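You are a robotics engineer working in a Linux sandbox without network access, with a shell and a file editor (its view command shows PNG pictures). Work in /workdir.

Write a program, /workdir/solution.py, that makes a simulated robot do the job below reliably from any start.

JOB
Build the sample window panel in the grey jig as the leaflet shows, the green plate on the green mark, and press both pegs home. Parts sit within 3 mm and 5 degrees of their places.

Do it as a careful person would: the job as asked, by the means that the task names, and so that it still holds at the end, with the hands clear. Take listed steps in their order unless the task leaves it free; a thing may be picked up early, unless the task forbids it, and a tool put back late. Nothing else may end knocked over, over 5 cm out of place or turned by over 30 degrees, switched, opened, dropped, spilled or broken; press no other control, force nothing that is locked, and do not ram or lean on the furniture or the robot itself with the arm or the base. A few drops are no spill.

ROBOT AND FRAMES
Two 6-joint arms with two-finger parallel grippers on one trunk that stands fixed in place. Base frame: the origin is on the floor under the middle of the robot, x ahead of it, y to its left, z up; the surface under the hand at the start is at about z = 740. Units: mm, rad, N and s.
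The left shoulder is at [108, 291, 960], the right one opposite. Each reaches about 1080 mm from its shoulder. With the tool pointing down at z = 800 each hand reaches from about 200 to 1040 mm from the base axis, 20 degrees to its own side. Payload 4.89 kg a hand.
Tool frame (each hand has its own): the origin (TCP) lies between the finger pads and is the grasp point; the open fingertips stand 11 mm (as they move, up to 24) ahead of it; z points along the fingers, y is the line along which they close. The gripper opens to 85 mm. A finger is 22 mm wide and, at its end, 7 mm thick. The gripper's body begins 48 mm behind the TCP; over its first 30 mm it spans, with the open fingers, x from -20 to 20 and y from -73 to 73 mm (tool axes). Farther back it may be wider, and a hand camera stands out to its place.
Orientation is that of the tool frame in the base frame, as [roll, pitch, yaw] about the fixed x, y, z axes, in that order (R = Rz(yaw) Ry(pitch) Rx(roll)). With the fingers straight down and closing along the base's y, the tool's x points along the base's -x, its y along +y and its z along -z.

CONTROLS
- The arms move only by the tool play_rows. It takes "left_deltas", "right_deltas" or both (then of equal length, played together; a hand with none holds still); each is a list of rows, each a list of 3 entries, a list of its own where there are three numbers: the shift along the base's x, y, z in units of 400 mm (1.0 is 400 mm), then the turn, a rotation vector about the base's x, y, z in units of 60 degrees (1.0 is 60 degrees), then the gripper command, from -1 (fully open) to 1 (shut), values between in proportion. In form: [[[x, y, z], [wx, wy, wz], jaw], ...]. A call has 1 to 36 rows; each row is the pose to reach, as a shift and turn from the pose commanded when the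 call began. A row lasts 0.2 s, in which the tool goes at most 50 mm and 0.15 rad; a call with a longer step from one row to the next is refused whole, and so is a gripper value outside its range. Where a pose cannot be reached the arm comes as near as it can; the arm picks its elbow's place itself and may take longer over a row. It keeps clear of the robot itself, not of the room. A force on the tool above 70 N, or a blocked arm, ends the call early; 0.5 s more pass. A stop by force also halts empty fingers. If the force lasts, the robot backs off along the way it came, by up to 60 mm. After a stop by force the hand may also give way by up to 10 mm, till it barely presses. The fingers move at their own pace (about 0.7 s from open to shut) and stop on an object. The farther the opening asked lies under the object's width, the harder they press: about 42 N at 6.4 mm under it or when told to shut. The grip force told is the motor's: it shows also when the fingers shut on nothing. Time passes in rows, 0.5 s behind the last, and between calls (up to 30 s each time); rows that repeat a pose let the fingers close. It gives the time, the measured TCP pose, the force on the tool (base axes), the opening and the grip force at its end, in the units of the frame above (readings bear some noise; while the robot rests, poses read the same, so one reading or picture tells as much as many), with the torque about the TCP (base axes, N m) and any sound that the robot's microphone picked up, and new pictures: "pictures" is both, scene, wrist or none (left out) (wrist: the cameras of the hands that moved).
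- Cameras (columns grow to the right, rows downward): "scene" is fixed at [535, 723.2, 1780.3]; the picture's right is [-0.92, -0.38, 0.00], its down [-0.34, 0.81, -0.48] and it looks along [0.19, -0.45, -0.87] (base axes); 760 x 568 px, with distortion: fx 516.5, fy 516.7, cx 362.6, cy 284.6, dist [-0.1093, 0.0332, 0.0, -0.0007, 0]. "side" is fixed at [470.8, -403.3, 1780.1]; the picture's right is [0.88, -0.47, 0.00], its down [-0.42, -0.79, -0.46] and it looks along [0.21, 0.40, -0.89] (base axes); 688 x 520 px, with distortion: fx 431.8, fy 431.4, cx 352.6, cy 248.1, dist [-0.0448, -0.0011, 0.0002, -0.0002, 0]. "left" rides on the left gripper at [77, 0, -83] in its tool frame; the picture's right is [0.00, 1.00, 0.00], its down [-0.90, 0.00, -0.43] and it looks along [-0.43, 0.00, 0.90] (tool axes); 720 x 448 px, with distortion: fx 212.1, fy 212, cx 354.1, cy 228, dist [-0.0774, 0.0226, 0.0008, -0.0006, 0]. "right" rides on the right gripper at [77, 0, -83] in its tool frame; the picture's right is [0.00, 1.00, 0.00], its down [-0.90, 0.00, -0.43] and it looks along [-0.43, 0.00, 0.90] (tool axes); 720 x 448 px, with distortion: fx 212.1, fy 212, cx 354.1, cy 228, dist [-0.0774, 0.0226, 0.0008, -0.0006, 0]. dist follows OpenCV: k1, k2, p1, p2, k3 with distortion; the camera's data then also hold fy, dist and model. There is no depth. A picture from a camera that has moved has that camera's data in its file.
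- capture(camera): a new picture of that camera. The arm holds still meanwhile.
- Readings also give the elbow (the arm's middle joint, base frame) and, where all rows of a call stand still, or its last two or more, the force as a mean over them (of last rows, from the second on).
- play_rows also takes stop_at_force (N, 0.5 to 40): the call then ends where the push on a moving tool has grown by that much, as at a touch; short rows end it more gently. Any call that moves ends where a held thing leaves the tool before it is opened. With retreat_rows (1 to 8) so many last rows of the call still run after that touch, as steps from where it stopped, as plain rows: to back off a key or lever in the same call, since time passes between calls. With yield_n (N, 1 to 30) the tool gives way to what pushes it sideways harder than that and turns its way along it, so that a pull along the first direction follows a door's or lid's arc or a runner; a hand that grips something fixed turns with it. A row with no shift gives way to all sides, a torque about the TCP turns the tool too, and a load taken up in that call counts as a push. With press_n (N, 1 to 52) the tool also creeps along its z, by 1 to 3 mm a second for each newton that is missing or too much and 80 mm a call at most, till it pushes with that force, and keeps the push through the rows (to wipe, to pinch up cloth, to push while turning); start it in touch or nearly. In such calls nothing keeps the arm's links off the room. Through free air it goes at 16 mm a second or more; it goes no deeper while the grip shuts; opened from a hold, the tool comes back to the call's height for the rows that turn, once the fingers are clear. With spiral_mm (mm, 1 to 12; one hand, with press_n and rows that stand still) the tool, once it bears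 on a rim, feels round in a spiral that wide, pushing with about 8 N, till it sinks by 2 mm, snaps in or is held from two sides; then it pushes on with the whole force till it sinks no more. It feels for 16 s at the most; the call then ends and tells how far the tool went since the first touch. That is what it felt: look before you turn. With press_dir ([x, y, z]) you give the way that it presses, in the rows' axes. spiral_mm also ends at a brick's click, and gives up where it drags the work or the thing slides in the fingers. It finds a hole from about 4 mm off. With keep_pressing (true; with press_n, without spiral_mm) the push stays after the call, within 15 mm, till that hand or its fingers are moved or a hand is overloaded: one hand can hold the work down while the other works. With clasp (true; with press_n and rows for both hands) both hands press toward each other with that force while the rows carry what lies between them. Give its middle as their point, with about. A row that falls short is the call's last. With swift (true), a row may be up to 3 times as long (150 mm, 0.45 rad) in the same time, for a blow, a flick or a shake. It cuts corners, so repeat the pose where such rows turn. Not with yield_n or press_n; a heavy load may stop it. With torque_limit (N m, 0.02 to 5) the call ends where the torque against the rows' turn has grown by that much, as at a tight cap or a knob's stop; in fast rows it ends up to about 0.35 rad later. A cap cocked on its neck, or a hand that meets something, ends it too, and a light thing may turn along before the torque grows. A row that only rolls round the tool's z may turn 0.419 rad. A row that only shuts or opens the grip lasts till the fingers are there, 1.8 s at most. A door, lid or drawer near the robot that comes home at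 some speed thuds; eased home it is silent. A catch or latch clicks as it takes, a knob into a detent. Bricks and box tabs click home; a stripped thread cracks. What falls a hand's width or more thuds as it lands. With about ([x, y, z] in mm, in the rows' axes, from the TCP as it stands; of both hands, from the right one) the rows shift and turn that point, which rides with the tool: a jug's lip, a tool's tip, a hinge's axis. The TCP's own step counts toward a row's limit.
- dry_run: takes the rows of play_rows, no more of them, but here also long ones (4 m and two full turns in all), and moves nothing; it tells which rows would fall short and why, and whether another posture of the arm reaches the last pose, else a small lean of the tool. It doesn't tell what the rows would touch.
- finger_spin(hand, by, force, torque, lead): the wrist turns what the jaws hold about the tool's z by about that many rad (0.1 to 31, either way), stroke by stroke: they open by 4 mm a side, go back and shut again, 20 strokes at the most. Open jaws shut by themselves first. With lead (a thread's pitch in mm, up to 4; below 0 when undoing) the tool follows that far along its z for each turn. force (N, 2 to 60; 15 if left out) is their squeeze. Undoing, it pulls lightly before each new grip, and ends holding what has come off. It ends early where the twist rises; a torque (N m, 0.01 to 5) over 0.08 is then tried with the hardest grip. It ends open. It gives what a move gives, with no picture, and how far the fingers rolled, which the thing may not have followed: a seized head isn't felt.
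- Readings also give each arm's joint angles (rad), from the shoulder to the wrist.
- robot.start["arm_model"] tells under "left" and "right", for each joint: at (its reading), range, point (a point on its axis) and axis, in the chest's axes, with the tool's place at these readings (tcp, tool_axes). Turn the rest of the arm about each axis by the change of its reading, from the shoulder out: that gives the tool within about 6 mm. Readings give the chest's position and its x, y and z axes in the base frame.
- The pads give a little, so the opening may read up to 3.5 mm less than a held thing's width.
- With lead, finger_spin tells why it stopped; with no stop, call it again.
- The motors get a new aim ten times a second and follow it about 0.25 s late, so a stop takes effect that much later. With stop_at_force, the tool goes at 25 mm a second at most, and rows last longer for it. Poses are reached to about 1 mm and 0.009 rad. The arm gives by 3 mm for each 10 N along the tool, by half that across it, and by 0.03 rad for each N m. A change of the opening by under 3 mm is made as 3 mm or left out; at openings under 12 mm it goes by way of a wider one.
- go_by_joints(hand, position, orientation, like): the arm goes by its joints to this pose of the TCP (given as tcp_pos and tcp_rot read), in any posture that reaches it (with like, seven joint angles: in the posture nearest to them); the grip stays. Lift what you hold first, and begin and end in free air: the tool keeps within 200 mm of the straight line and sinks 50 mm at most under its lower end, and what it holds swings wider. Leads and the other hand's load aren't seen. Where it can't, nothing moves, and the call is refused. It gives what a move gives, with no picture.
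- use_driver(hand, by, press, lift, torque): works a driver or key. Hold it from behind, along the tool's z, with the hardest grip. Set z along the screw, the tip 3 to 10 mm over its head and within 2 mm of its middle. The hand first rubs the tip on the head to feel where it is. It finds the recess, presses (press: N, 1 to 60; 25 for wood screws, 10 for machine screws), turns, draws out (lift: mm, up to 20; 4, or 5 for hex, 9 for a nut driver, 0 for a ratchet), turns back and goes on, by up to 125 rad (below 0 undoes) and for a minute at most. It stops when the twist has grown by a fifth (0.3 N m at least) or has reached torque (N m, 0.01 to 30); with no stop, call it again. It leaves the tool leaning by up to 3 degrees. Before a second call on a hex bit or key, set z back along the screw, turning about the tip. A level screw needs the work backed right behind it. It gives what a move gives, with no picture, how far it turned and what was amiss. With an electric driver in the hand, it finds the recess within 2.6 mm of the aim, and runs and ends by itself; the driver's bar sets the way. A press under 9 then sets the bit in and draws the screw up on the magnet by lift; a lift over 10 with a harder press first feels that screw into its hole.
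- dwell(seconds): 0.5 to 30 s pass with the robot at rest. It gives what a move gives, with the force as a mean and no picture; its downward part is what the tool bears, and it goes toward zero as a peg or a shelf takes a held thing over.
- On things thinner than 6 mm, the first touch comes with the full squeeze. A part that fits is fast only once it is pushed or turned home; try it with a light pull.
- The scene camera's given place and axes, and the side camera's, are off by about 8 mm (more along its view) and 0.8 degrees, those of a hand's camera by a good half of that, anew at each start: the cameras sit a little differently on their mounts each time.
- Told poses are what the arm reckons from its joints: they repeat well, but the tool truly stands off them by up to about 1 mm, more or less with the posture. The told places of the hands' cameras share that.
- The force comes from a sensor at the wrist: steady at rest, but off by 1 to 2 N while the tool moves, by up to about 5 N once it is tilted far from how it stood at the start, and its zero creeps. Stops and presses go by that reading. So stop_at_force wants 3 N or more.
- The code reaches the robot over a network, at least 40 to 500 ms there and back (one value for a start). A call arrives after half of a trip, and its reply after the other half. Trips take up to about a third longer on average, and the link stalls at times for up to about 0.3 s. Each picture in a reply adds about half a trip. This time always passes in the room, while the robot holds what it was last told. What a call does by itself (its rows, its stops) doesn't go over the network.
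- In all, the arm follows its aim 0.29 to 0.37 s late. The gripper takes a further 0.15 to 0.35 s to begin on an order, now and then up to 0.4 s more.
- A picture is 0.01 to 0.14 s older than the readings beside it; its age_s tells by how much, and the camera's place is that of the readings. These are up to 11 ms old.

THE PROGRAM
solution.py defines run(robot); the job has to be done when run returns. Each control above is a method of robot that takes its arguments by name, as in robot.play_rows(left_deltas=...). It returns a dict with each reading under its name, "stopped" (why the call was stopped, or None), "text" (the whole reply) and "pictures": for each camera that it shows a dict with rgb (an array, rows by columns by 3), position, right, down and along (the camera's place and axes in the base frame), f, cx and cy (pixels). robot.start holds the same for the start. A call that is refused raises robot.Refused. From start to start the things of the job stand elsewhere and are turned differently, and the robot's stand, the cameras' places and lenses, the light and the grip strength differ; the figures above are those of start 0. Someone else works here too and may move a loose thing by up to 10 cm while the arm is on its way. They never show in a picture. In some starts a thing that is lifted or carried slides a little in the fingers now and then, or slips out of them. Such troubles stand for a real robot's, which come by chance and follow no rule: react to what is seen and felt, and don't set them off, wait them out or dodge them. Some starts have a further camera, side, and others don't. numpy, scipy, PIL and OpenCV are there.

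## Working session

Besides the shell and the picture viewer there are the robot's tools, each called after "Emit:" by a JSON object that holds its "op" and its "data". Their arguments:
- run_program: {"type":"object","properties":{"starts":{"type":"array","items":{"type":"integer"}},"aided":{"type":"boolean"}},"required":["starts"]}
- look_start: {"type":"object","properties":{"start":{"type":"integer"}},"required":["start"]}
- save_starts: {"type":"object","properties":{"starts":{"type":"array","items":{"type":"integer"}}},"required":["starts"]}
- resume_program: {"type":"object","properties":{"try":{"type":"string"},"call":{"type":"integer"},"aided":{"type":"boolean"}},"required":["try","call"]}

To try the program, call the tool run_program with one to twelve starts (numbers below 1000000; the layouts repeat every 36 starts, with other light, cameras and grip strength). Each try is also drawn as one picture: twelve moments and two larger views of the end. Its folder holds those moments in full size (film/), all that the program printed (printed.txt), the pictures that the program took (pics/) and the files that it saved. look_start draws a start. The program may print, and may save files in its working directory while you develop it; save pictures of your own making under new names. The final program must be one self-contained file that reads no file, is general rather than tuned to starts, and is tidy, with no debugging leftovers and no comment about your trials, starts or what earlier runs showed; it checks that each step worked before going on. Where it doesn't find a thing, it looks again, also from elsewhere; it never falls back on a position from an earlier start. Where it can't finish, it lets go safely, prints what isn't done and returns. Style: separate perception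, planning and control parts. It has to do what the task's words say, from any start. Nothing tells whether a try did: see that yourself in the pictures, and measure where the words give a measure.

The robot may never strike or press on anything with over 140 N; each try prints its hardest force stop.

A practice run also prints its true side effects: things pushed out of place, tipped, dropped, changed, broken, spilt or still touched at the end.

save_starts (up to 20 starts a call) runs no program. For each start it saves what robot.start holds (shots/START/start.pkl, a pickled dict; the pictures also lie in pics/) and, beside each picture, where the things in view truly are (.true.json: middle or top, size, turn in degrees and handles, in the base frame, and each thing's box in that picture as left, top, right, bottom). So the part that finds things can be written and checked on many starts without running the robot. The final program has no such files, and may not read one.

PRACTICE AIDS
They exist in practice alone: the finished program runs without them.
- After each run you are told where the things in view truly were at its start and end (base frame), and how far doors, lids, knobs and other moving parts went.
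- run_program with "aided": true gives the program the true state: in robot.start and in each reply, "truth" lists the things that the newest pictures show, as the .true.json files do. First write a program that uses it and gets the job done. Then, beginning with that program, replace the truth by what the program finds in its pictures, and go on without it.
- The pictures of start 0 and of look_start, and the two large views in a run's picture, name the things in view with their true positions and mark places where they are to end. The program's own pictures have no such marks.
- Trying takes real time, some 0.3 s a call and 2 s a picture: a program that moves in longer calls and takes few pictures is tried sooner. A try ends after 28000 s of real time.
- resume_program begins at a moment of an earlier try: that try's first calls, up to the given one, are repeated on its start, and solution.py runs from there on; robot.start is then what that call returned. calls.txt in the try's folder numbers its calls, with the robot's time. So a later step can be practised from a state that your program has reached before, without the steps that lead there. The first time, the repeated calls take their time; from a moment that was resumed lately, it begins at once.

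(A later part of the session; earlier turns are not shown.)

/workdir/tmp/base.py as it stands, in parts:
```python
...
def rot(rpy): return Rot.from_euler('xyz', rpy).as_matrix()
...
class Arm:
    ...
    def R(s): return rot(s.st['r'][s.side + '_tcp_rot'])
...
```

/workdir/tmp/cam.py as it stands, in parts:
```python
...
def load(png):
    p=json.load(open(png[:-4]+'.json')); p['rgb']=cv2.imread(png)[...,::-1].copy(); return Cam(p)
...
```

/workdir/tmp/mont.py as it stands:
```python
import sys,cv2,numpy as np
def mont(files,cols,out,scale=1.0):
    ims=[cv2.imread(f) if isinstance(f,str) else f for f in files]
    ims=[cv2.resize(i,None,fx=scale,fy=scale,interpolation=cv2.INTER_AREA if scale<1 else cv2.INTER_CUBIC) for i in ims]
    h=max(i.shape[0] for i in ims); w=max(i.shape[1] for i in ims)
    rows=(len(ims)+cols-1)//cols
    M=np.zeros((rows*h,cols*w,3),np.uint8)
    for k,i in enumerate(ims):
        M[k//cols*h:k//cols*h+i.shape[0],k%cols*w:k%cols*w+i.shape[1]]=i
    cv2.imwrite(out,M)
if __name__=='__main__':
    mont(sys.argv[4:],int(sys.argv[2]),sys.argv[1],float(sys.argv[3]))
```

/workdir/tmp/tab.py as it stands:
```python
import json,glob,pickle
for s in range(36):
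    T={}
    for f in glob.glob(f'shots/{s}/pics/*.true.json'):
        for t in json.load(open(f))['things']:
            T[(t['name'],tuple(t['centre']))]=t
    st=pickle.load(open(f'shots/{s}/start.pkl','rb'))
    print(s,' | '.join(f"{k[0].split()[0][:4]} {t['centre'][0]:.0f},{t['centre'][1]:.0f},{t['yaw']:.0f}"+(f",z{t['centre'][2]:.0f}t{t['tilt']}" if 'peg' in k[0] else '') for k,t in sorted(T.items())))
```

View /workdir/tmp/a.png

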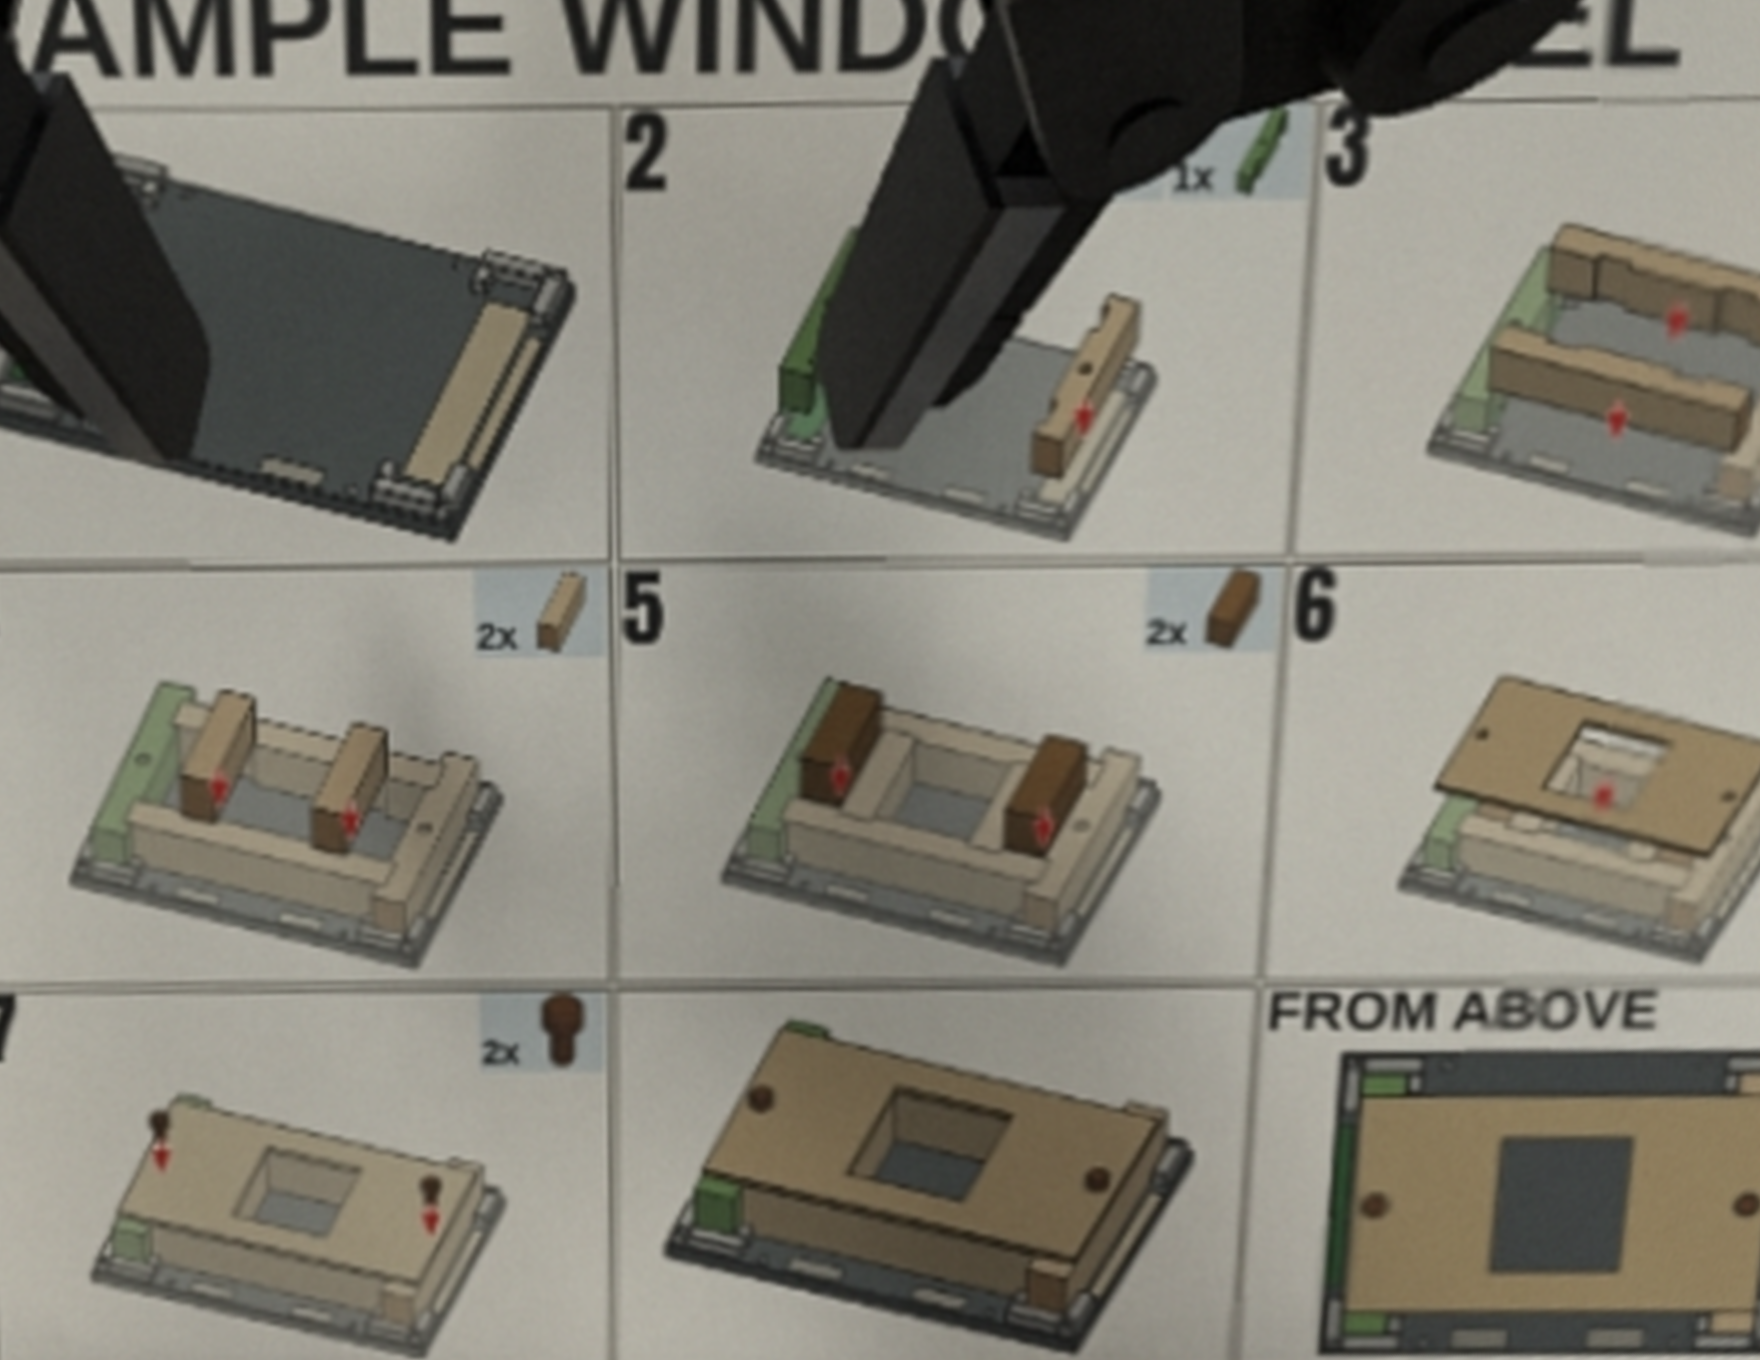

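View /workdir/tmp/b.png

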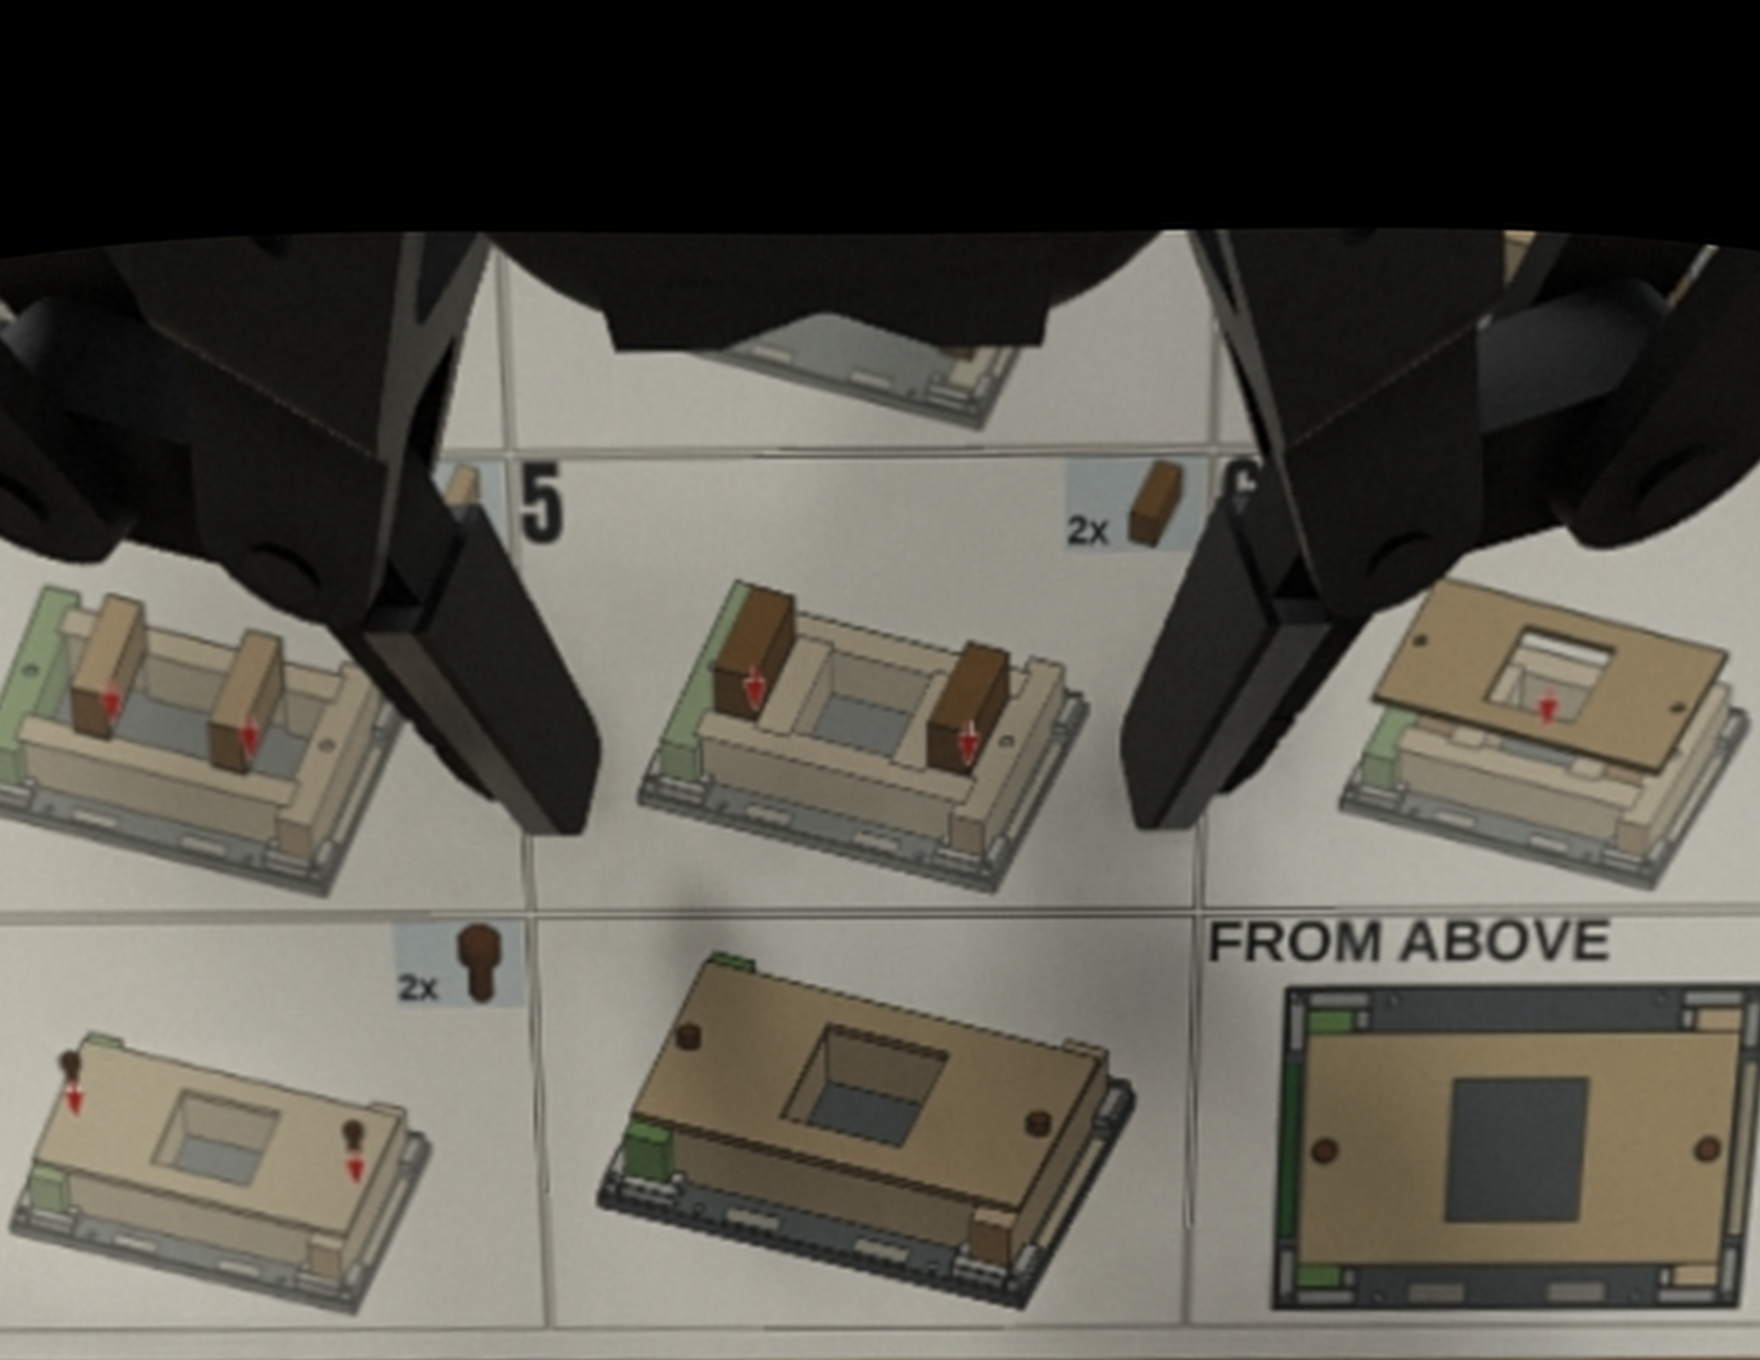

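```bash
cd /workdir; python3 tmp/mont.py tmp/a.png 2 1.3 runs/004_start0/pics/{029,033,044,047}_left.png;  python3 tmp/mont.py tmp/b.png 2 1.3 runs/004_start0/pics/{051,055}_left.png runs/004_start0/pics/{069,071}_right.png
```

```text
(no output)
```

View /workdir/tmp/a.png

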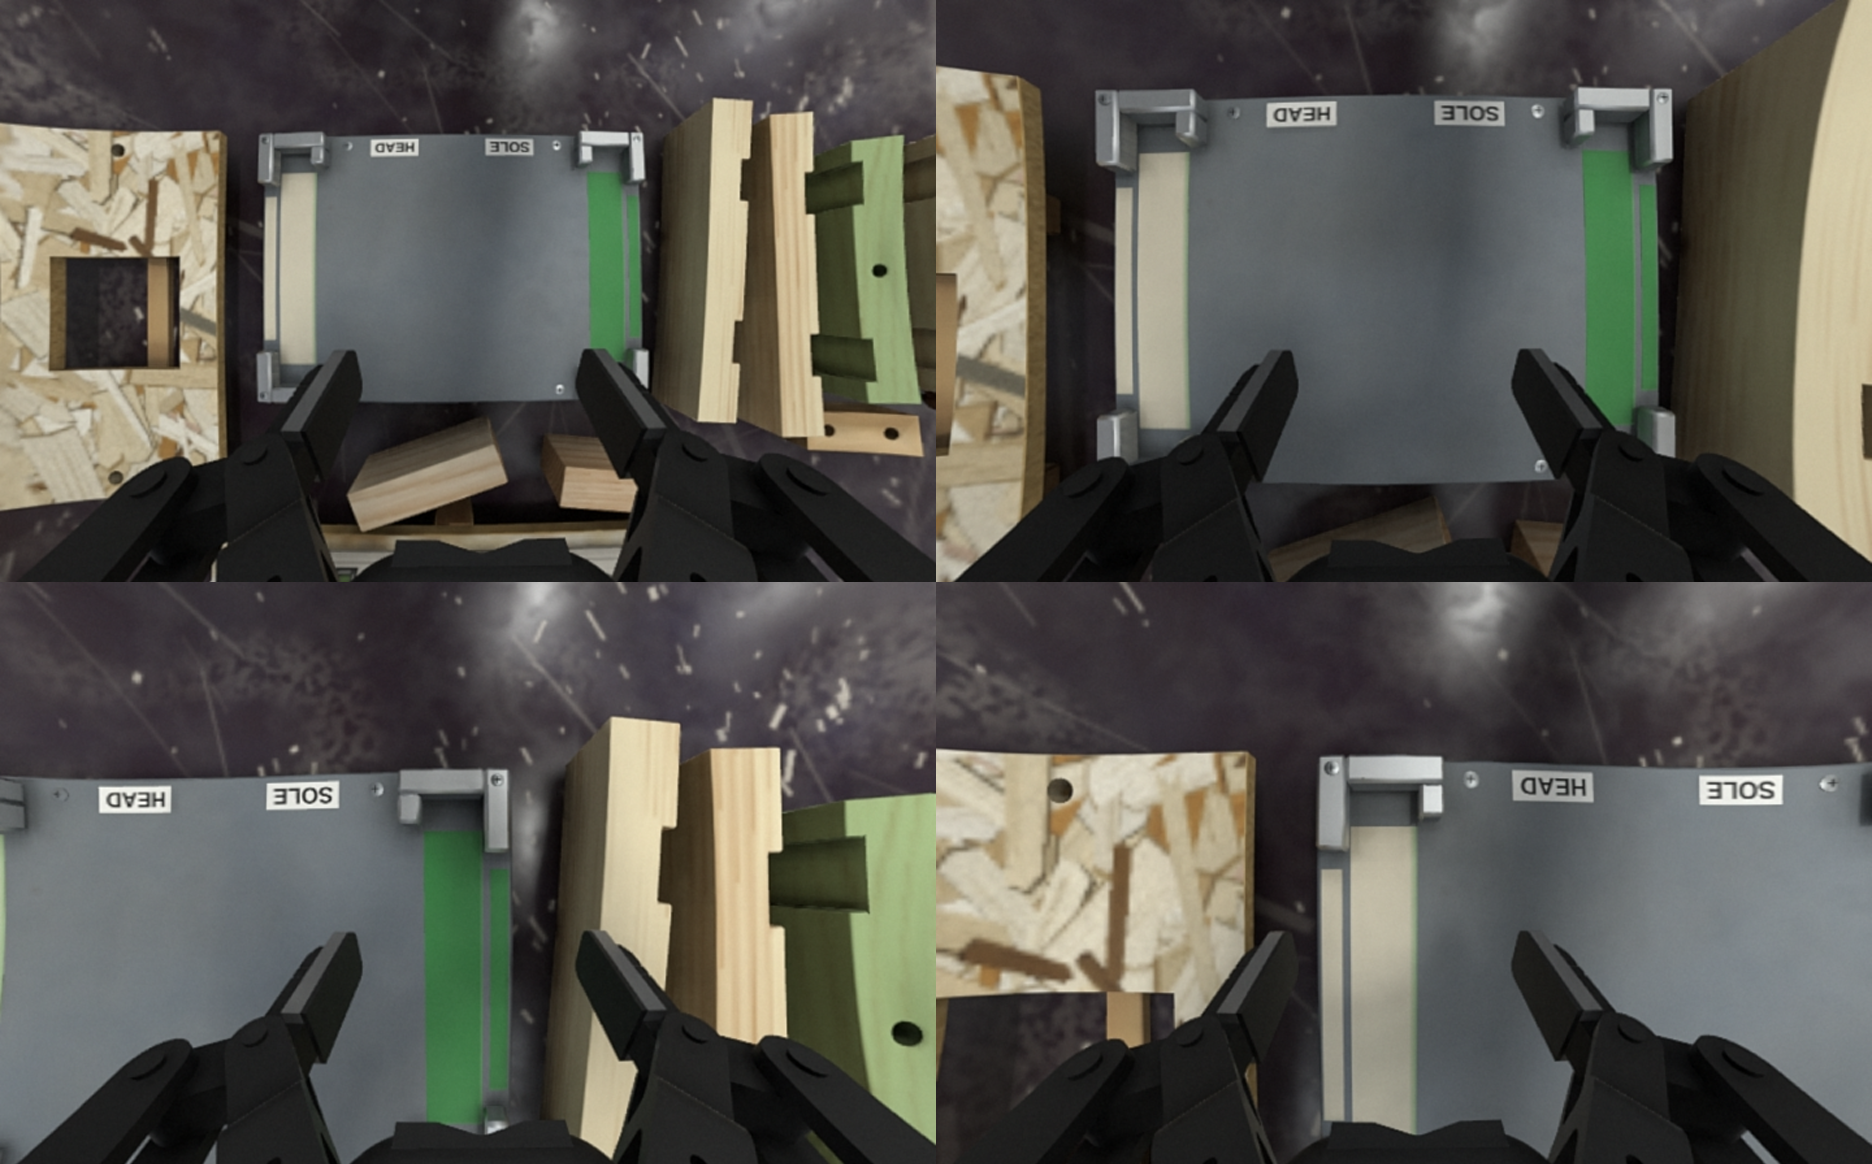

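View /workdir/tmp/b.png

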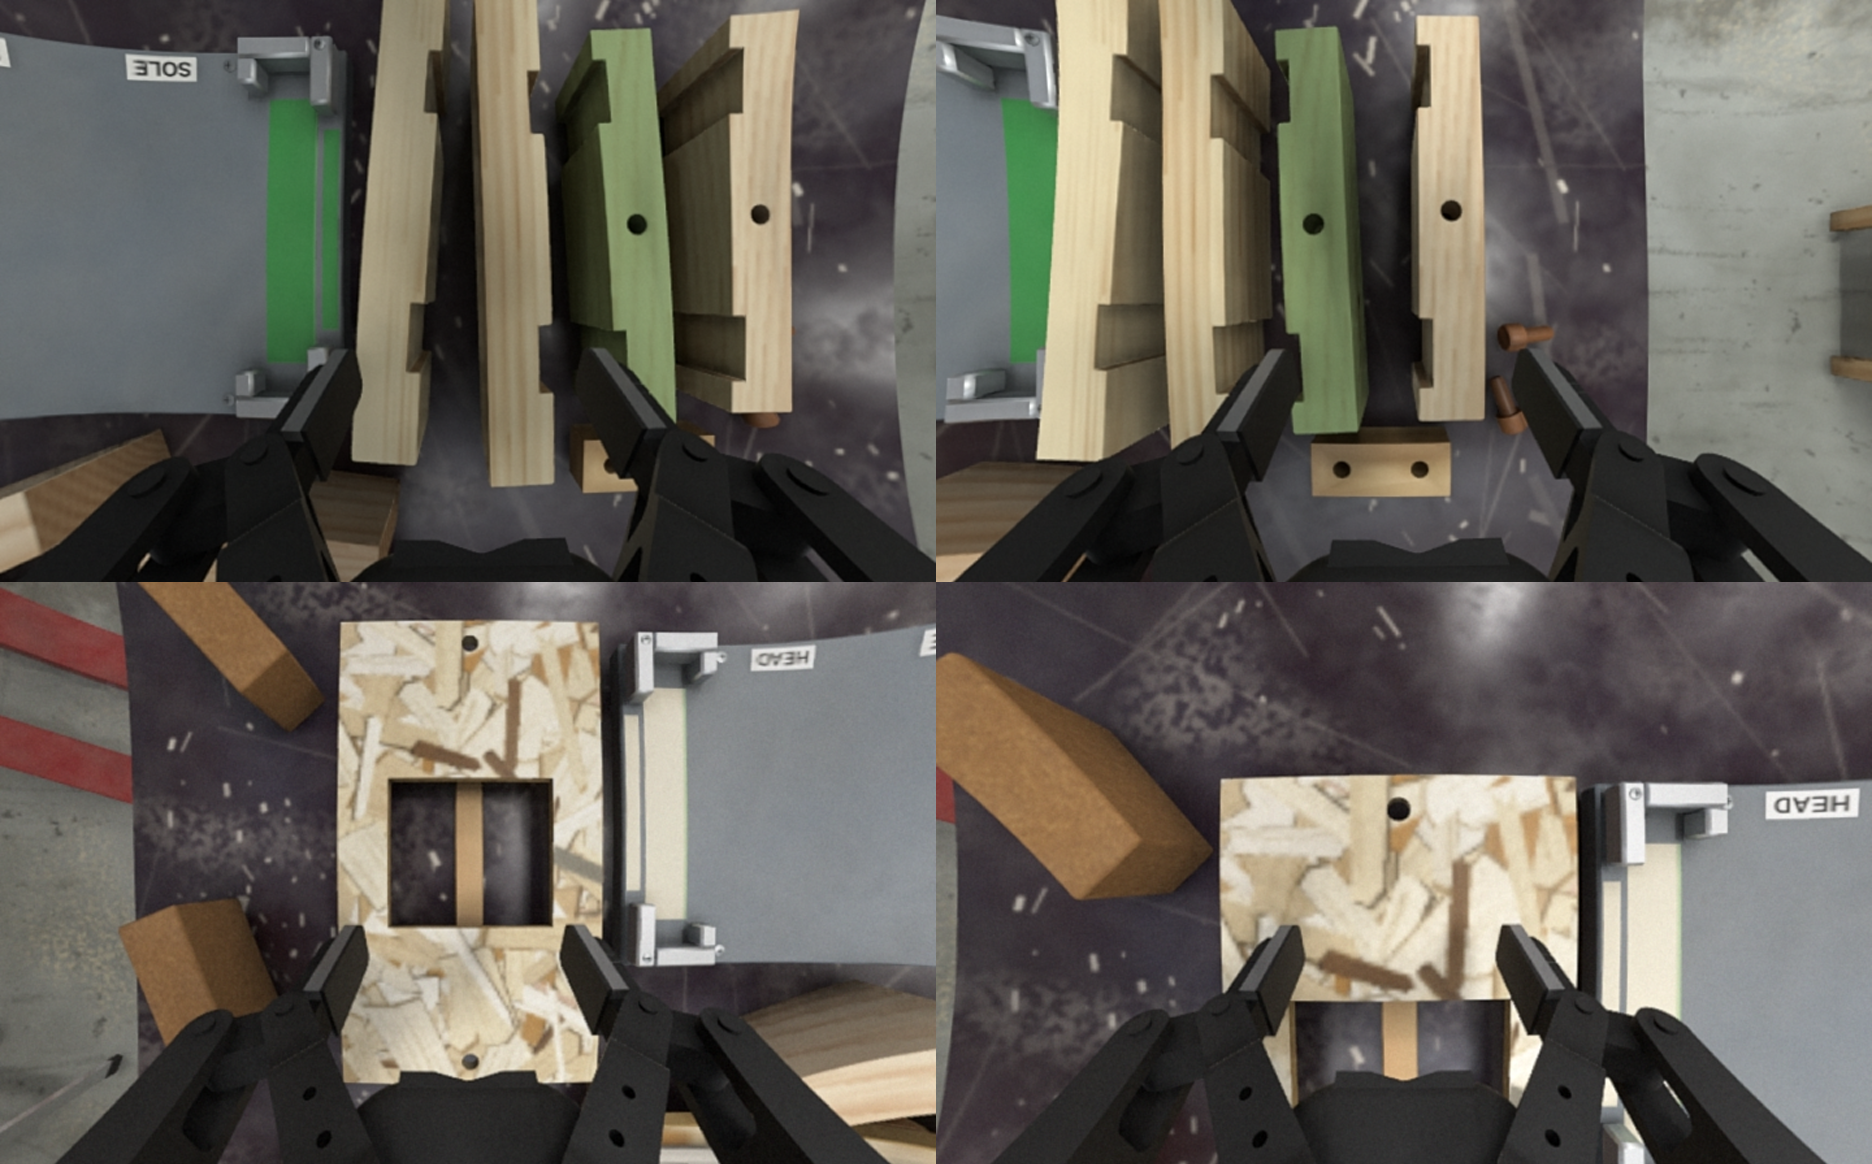

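```bash
cd /workdir; mkdir -p src
cat > tmp/kin.py <<'E'
import numpy as np
class Kin:
    def __init__(s, model, chest):
        P = np.array(model['point']); A = np.array(model['axis'])
        s.m = np.sign(P[0, 1]); s.base = P[0] + chest
        n = A[1]; flat = lambda v: v - n * (v @ n)
        s.l1 = np.linalg.norm(flat(P[3] - P[1])); s.l2 = np.linalg.norm(flat(P[4] - P[3]))
        tcp = np.array(model['tcp']); t = np.array(model['tool_axes'])[2]
        s.l4 = (tcp - P[5]) @ t
        W = tcp - s.l4 * t
        s.off = abs((W - P[0]) @ n); s.l3 = np.linalg.norm(flat(W - P[4]))
        s.rng = np.array(model['range'])
    def ik(s, pos, R):
        M = np.array([1, s.m, 1]); t = R[:, 2] * M; x = R[:, 0] * M
        W = (np.asarray(pos) - s.base) * M - s.l4 * t
        rho = np.hypot(W[0], W[1]); r = np.sqrt(max(rho ** 2 - s.off ** 2, 1))
        az = np.arctan2(W[1], W[0]) + np.arctan2(s.off, r)
        e = np.array([np.cos(az), np.sin(az), 0]); n = np.array([-e[1], e[0], 0])
        phi = np.arctan2(-t[2], t @ e); u = e * np.sin(phi) + [0, 0, np.cos(phi)]
        a, h = r - s.l3 * np.sin(phi), W[2] - s.l3 * np.cos(phi)
        d = np.hypot(a, h)
        q3 = np.arccos(np.clip((d * d - s.l1 ** 2 - s.l2 ** 2) / (2 * s.l1 * s.l2), -1, 1))
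        q1 = np.arctan2(a, h) - np.arctan2(s.l2 * np.sin(q3), s.l1 + s.l2 * np.cos(q3))
        q6 = np.arctan2(np.cross(-u, x) @ -t, -u @ x)
        return np.array([-az, q1, 0, q3, q1 + q3 + np.pi / 2 - phi, np.pi / 2 + np.arcsin(t @ n), q6]), s.l1 + s.l2 - d
E
cd tmp; python3 - <<'E'
from kin import *
from base import *
import pickle,re
st=pickle.load(open('../shots/0/start.pkl','rb'))
K={h:Kin(st['arm_model'][h],np.array(st['chest position'])) for h in('left','right')}
for h in K: print(vars(K[h]))
for l in open('../runs/004_start0/printed.txt').read().split('\n')[:24:2]:
    a=[np.array(x.split(),float) for x in re.findall(r'\[([^\]]*)\]',l)]
    q,m=K[l.split()[0]].ik(a[0],rot(a[1])); print(np.round(q-a[4],3),round(m,1))
E
```

```text
{'m': np.float64(1.0), 'base': array([ 59.8, 420. , 960.1]), 'l1': np.float64(425.03981858973873), 'l2': np.float64(391.9850227902898), 'l4': np.float64(242.01976000000005), 'off': np.float64(134.00219226310404), 'l3': np.float64(99.9886093767145), 'rng': array([[-2.96706,  2.96706],
       [-1.65806,  1.95477],
       [ 0.     ,  0.     ],
       [ 0.03491,  2.86234],
       [-1.15192,  4.76475],
       [-2.96706,  2.96706],
       [-3.05433,  3.05433]])}
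{'m': np.float64(-1.0), 'base': array([  59.8, -420. ,  960.1]), 'l1': np.float64(424.97692577602794), 'l2': np.float64(392.0307369016389), 'l4': np.float64(242.01492), 'off': np.float64(134.00994496086045), 'l3': np.float64(99.99233217913232), 'rng': array([[-2.96706,  2.96706],
       [-1.65806,  1.95477],
       [ 0.     ,  0.     ],
       [ 0.03491,  2.86234],
       [-1.15192,  4.76475],
       [-2.96706,  2.96706],
       [-3.05433,  3.05433]])}
[ 0.001  0.001  0.    -0.001 -0.    -0.    -0.002] 76.8
[ 0.001  0.009  0.    -0.019 -0.01   0.001  0.001] -0.0
[ 0.     0.002  0.    -0.003 -0.003 -0.001  0.001] 7.1
[-0.    -0.02   0.     0.039  0.022 -0.001 -0.001] 0.4
[-0.001  0.001  0.    -0.    -0.001  0.001  0.   ] 21.3
[ 0.001  0.004  0.    -0.008 -0.004 -0.    -0.   ] 3.4
[ 0.    -0.013  0.     0.026  0.014 -0.001  0.   ] 0.2
[-0.     0.     0.     0.001  0.    -0.001 -0.001] 162.0
[-0.001 -0.     0.    -0.001 -0.001 -0.001  0.   ] 42.4
[-0.001  0.015  0.    -0.032 -0.017 -0.    -0.   ] 0.0
[-0.001  0.015  0.    -0.029 -0.015  0.001  0.001] 0.0
[ 0.001  0.     0.     0.002  0.002  0.001 -0.001] 138.9
```

```bash
cd /workdir; cat > tmp/base2.py <<'E'
import numpy as np, cv2, pickle
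from scipy.spatial.transform import Rotation as Rot
E
sed 1d tmp/kin.py >> tmp/base2.py; cat >> tmp/base2.py <<'E'
def rot(rpy): return Rot.from_euler('xyz', rpy).as_matrix()
def rz(a): return Rot.from_euler('z', a).as_matrix()
def ry(a): return Rot.from_euler('y', a).as_matrix()
def rx(a): return Rot.from_euler('x', a).as_matrix()
def expm(w): return Rot.from_rotvec(w).as_matrix()
def logm(R): return Rot.from_matrix(R).as_rotvec()
DOWN = np.diag([-1., 1., -1.])
CAMP = np.array([77., 0, -83])
def wrap(a): return (a + np.pi) % (2 * np.pi) - np.pi
def ori(yaw=0, tilt=0, roll=0): return rz(np.radians(yaw)) @ ry(-np.radians(tilt)) @ rx(np.radians(roll)) @ DOWN
class Arm:
    def __init__(s, robot, side, st, model):
        s.robot, s.side, s.st = robot, side, st
        s.jaw = -1.0; s.kin = Kin(model[side], np.array([0, 0, 960.]))
    @property
    def pos(s): return np.array(s.st['r'][s.side + '_tcp_pos'])
    @property
    def R(s): return rot(s.st['r'][s.side + '_tcp_rot'])
    def get(s, k): return np.array(s.st['r'][s.side + '_' + k])
    def play(s, rows, **kw):
        s.st['r'] = r = s.robot.play_rows(**{s.side + '_deltas': rows}, **kw)
        return r
    def coords(s, p, R):
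        t = R[:, 2]; ax = np.cross([0, 0, -1.], t); n = np.linalg.norm(ax)
        lean = ax / max(n, 1e-9) * np.arctan2(n, -t[2])
        M = expm(-lean) @ R @ DOWN; yaw = np.arctan2(M[1, 0], M[0, 0])
        q, m = s.kin.ik(p, R); ref = s.kin.m * (q[6] - q[0])
        return np.r_[p, lean[:2], ref + wrap(yaw - ref)]
    def move(s, pos=None, R=None, step=45., turn=0.14, hold=0, **kw):
        p0, R0 = s.pos, s.R
        pos = p0 if pos is None else np.array(pos, float); R = R0 if R is None else R
        q, m = s.kin.ik(pos, R)
        if m < 0 or abs(q[6]) > 3.04: print('UNREACHABLE', pos, q, m); return
        a, b = s.coords(p0, R0), s.coords(pos, R)
        n = max(1, int(np.ceil(max(np.linalg.norm((b - a)[:3]) / step, (np.linalg.norm((b - a)[3:5]) + abs((b - a)[5])) / turn))))
        P = [a + (b - a) * k / n for k in range(1, n + 1)] + [b] * hold
        P = [(c[:3], expm([c[3], c[4], 0]) @ rz(c[5]) @ DOWN) for c in P]
        while P:
            m = len(P) if len(P) <= 21 + hold or turn < 0.08 else 21
            m = min(m, 36)
            rows = [[list((p - p0) / 400), list(logm(Rk @ R0.T) / (np.pi / 3)), s.jaw] for p, Rk in P[:m]]
            p0, R0 = P[m - 1]; P = P[m:]
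            r = s.play(rows, **kw)
            if r['stopped']: break
        return r
    def err(s, pos, R): return np.round(s.pos - pos, 2), np.round(logm(s.R @ R.T) * 1000, 1)
    def grip(s, width):
        s.jaw = float(np.clip(1 - 2 * width / 85., -1, 1))
        return s.play([[[0, 0, 0], [0, 0, 0], s.jaw]])
    def look(s, pos, R):
        s.move(pos, R, hold=1); r = s.robot.capture(camera=s.side); s.st['r'] = {**s.st['r'], **r}; s.show('look'); return r
    def show(s, tag=''):
        print(tag, s.side, 't', s.st['r']['time_s'], s.pos, s.get('tcp_rot'), 'F', s.get('contact_force'), 'T', s.get('wrist_torque'), 'w', s.get('grip_width'), s.get('gripper_force'), s.st['r']['stopped'])
E
cat tmp/base2.py > solution.py; cat >> solution.py <<'E'

def run(robot):
    st = {'r': robot.start}
    L, Rr = (Arm(robot, h, st, robot.start['arm_model']) for h in ('left', 'right'))
    Rr.move([500, -420, 1040])
    for p, R in (([735, 170, 930], ori(0)), ([700, 300, 900], ori(90)), ([735, 170, 900], ori(0))):
        p = np.array(p, float)
        L.move(p, R); print('E', L.err(p, R))
        st['r'] = robot.dwell(seconds=1); print('dwell', L.err(p, R))
        for k in range(4):
            L.move(p, R); print('  E', L.err(p, R))
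    for d, w in (([0.2, 0, 0], [0, 0, 0]), ([0, .2, 0], [0, 0, 0]), ([0, -.2, 0], [0, 0, 0]), ([0, 0, 0], [0, 0, .002]), ([0, 0, 0], [0, 0, -.002]), ([0, 0, 0], [0, .002, 0]), ([0, 0, 0], [.002, 0, 0])):
        print('step', d, w)
        for k in range(5):
            L.play([[list(np.array(d) / 400), list(np.array(w) / (np.pi / 3)), -1]]); print('  E', L.err(p, R))
    print(L.st['r']['text'])
    for p, R in (([735, 170, 930], ori(0)), ([735, 170, 930], ori(-90)), ([735, 170, 930], ori(90)), ([735, 170, 930], ori(150)), ([735, 170, 930], ori(0, -25)),
                 ([735, 170, 930], ori(0, 15, 20)), ([735, 170, 930], ori(0, 0, -20)),
                 ([690, 330, 850], ori(0)), ([690, 10, 830], ori(0)), ([735, 170, 870], ori(90)), ([735, 170, 870], ori(-90))):
        L.look(p, R)
    L.move([735, 170, 900], ori(0))
    for p, R in (([740, 445, 920], ori(0)), ([740, 590, 920], ori(0)), ([720, 550, 835], ori(0)), ([720, 628, 835], ori(0)), ([720, 590, 835], ori(0)), ([720, 478, 835], ori(0)), ([740, 515, 840], ori(90)), ([740, 515, 900], ori(90)), ([740, 600, 900], ori(-90)), ([740, 640, 840], ori(-90)), ([880, 690, 840], ori(0)), ([840, 700, 825], ori(-90))):
        L.look(p, R)
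    L.move([735, 500, 900], ori(0)); L.move([735, 170, 900], ori(0))
    for w in (60, 40, 20, 0):
        L.grip(w); L.look(None, None)
    L.grip(85)
    L.move([600, 480, 1030], DOWN)
    for p, R in (([775, -170, 960], ori(0)), ([775, -170, 930], ori(90)), ([775, -170, 930], ori(-90)), ([680, -170, 850], ori(0)), ([700, 100, 960], ori(0)), ([700, 100, 960], ori(90)), ([700, 100, 960], ori(-90))):
        Rr.look(p, R)
E
```

```text
(no output)
```

Emit:
{"op": "run_program", "data": {"starts": [0]}}

```text
start 0: the program ran to its end; ended at 210 s after 137 calls; force stops 0; side effects: none; picture: runs/005_start0/film.png
truly, at the start (base frame, mm): sole plate middle [740.0, 550.0, 771.0], turned -177.0 degrees; head plate middle [732.0, 628.0, 771.0], turned 180.0 degrees; wall stud middle [728.0, 411.0, 771.0], turned -4.0 degrees; window trimmer middle [939.0, 326.0, 771.0], turned -97.0 degrees; insulation block middle [601.0, -357.0, 770.0], turned -48.0 degrees; wall stud middle [743.0, 478.0, 771.0], turned 1.0 degrees; window trimmer middle [931.0, 137.0, 771.0], turned -70.0 degrees; insulation block middle [877.0, -382.0, 770.0], turned 111.0 degrees; sheathing board middle [775.0, -170.0, 776.0], turned 0.0 degrees; oak peg middle [812.0, 697.0, 749.0], turned 45.0 degrees; oak peg middle [864.0, 680.0, 749.0], turned -168.0 degrees
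truly, at the end (base frame, mm): sole plate middle [740.0, 550.0, 771.0], turned -177.0 degrees; head plate middle [732.0, 628.0, 771.0], turned 180.0 degrees; wall stud middle [728.0, 411.0, 771.0], turned -4.0 degrees; window trimmer middle [939.0, 326.0, 771.0], turned -97.0 degrees; insulation block middle [601.0, -357.0, 770.0], turned -48.0 degrees; wall stud middle [743.0, 478.0, 771.0], turned 1.0 degrees; window trimmer middle [931.0, 137.0, 771.0], turned -70.0 degrees; insulation block middle [877.0, -382.0, 770.0], turned 111.0 degrees; sheathing board middle [775.0, -170.0, 776.0], turned 0.0 degrees; oak peg middle [812.0, 697.0, 749.0], turned 45.0 degrees; oak peg middle [864.0, 680.0, 749.0], turned -168.0 degrees; leaflet middle [1094.0, 160.0, 923.0], turned -90.0 degrees
 [720.6 628.4 835. ] [-3.136e+00  2.000e-03 -3.137e+00] F [ 0.5 -0.1 -0.3] T [0.01 0.05 0.01] w 85.1 0.1 None
look left t 129.8 [720.4 589.7 834.8] [ 3.138e+00 -2.000e-03  3.139e+00] F [ 0.2  0.8 -0.5] T [-0.13  0.05  0.01] w 85.1 0.1 None
look left t 132.0 [719.8 478.2 835.1] [ 3.14e+00  2.00e-03 -3.14e+00] F [-0.2  0.3 -0.2] T [-0.05 -0.02 -0.01] w 85.1 0.1 None
look left t 135.9 [739.9 515.1 839.9] [-3.135e+00  1.000e-03 -1.571e+00] F [ 0.  -0.4 -0.3] T [0.04 0.   0.01] w 85.1 0.1 None
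look left t 137.8 [739.8 514.9 900.1] [ 3.140e+00 -2.000e-03 -1.573e+00] F [-0.1  0.3 -0.6] T [-0.05 -0.01  0.01] w 85.1 0.1 None
look left t 144.8 [740.  599.5 899.6] [3.14  0.    1.574] F [ 0.   0.1 -0.3] T [-0.01 -0.01  0.03] w 85.1 0.1 None
look left t 146.6 [739.8 640.7 840.2] [3.140e+00 2.000e-03 1.576e+00] F [ 0.4 -0.5  0. ] T [0.06 0.05 0.03] w 85.1 0.1 None
look left t 150.5 [880.2 689.8 840.1] [-3.14e+00 -2.00e-03  3.14e+00] F [ 0.   0.4 -0.2] T [-0.07  0.01  0.  ] w 85.1 0.1 None
look left t 154.4 [839.8 700.1 825. ] [-3.140e+00 -2.000e-03  1.569e+00] F [ 0.6  0.6 -0.1] T [-0.09  0.09  0.02] w 85.1 0.2 None
look left t 163.4 [735.5 170.  900.4] [-3.138e+00 -2.000e-03  3.140e+00] F [ 0.6  0.5 -0.3] T [-0.09  0.13  0.02] w 60.3 0.1 None
look left t 166.7 [735.5 170.  900.4] [-3.138e+00 -2.000e-03  3.140e+00] F [ 0.5  0.4 -0.3] T [-0.08  0.09  0.02] w 40.3 0.2 None
look left t 169.8 [735.5 170.  900.4] [-3.138e+00 -2.000e-03  3.140e+00] F [ 0.6  0.5 -0.2] T [-0.08  0.12  0.01] w 20.4 0.0 None
look left t 173.0 [735.5 170.  900.4] [-3.138e+00 -2.000e-03  3.140e+00] F [0.7 0.7 0. ] T [-0.11  0.12  0.03] w 0.0 31.1 None
look right t 181.1 [ 775.1 -170.3  959.7] [-3.141  0.     3.142] F [-0.1  0.3  0.1] T [-0.05 -0.03  0.  ] w 85.1 0.1 None
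look right t 185.0 [ 775.3 -170.5  930.5] [-3.138e+00  3.000e-03 -1.573e+00] F [-0.1  0.1  0.9] T [0.   0.   0.01] w 85.1 0.0 None
look right t 192.0 [ 775.  -169.7  930. ] [3.14  0.    1.571] F [-0.9  0.   0.1] T [-0.01 -0.15  0.01] w 85.1 0.1 None
look right t 195.8 [ 679.8 -170.1  850. ] [ 3.136  0.    -3.14 ] F [0.1 0.1 0.3] T [-0.01  0.01  0.03] w 85.1 0.1 None
look right t 198.6 [699.3 100.2 959.4] [ 3.141e+00 -2.000e-03  3.141e+00] F [ 0.5 -1.1  0.1] T [0.15 0.06 0.01] w 85.1 0.1 None
look right t 202.5 [700.3 100.  960.4] [-3.14   0.    -1.571] F [ 0.2 -0.4 -0.2] T [0.05 0.03 0.  ] w 85.1 0.1 None
look right t 209.4 [700.7 100.1 960. ] [-3.138e+00  2.000e-03  1.573e+00] F [ 0.1 -0.1  0.5] T [0.02 0.01 0.  ] w 85.1 0.1 None
```

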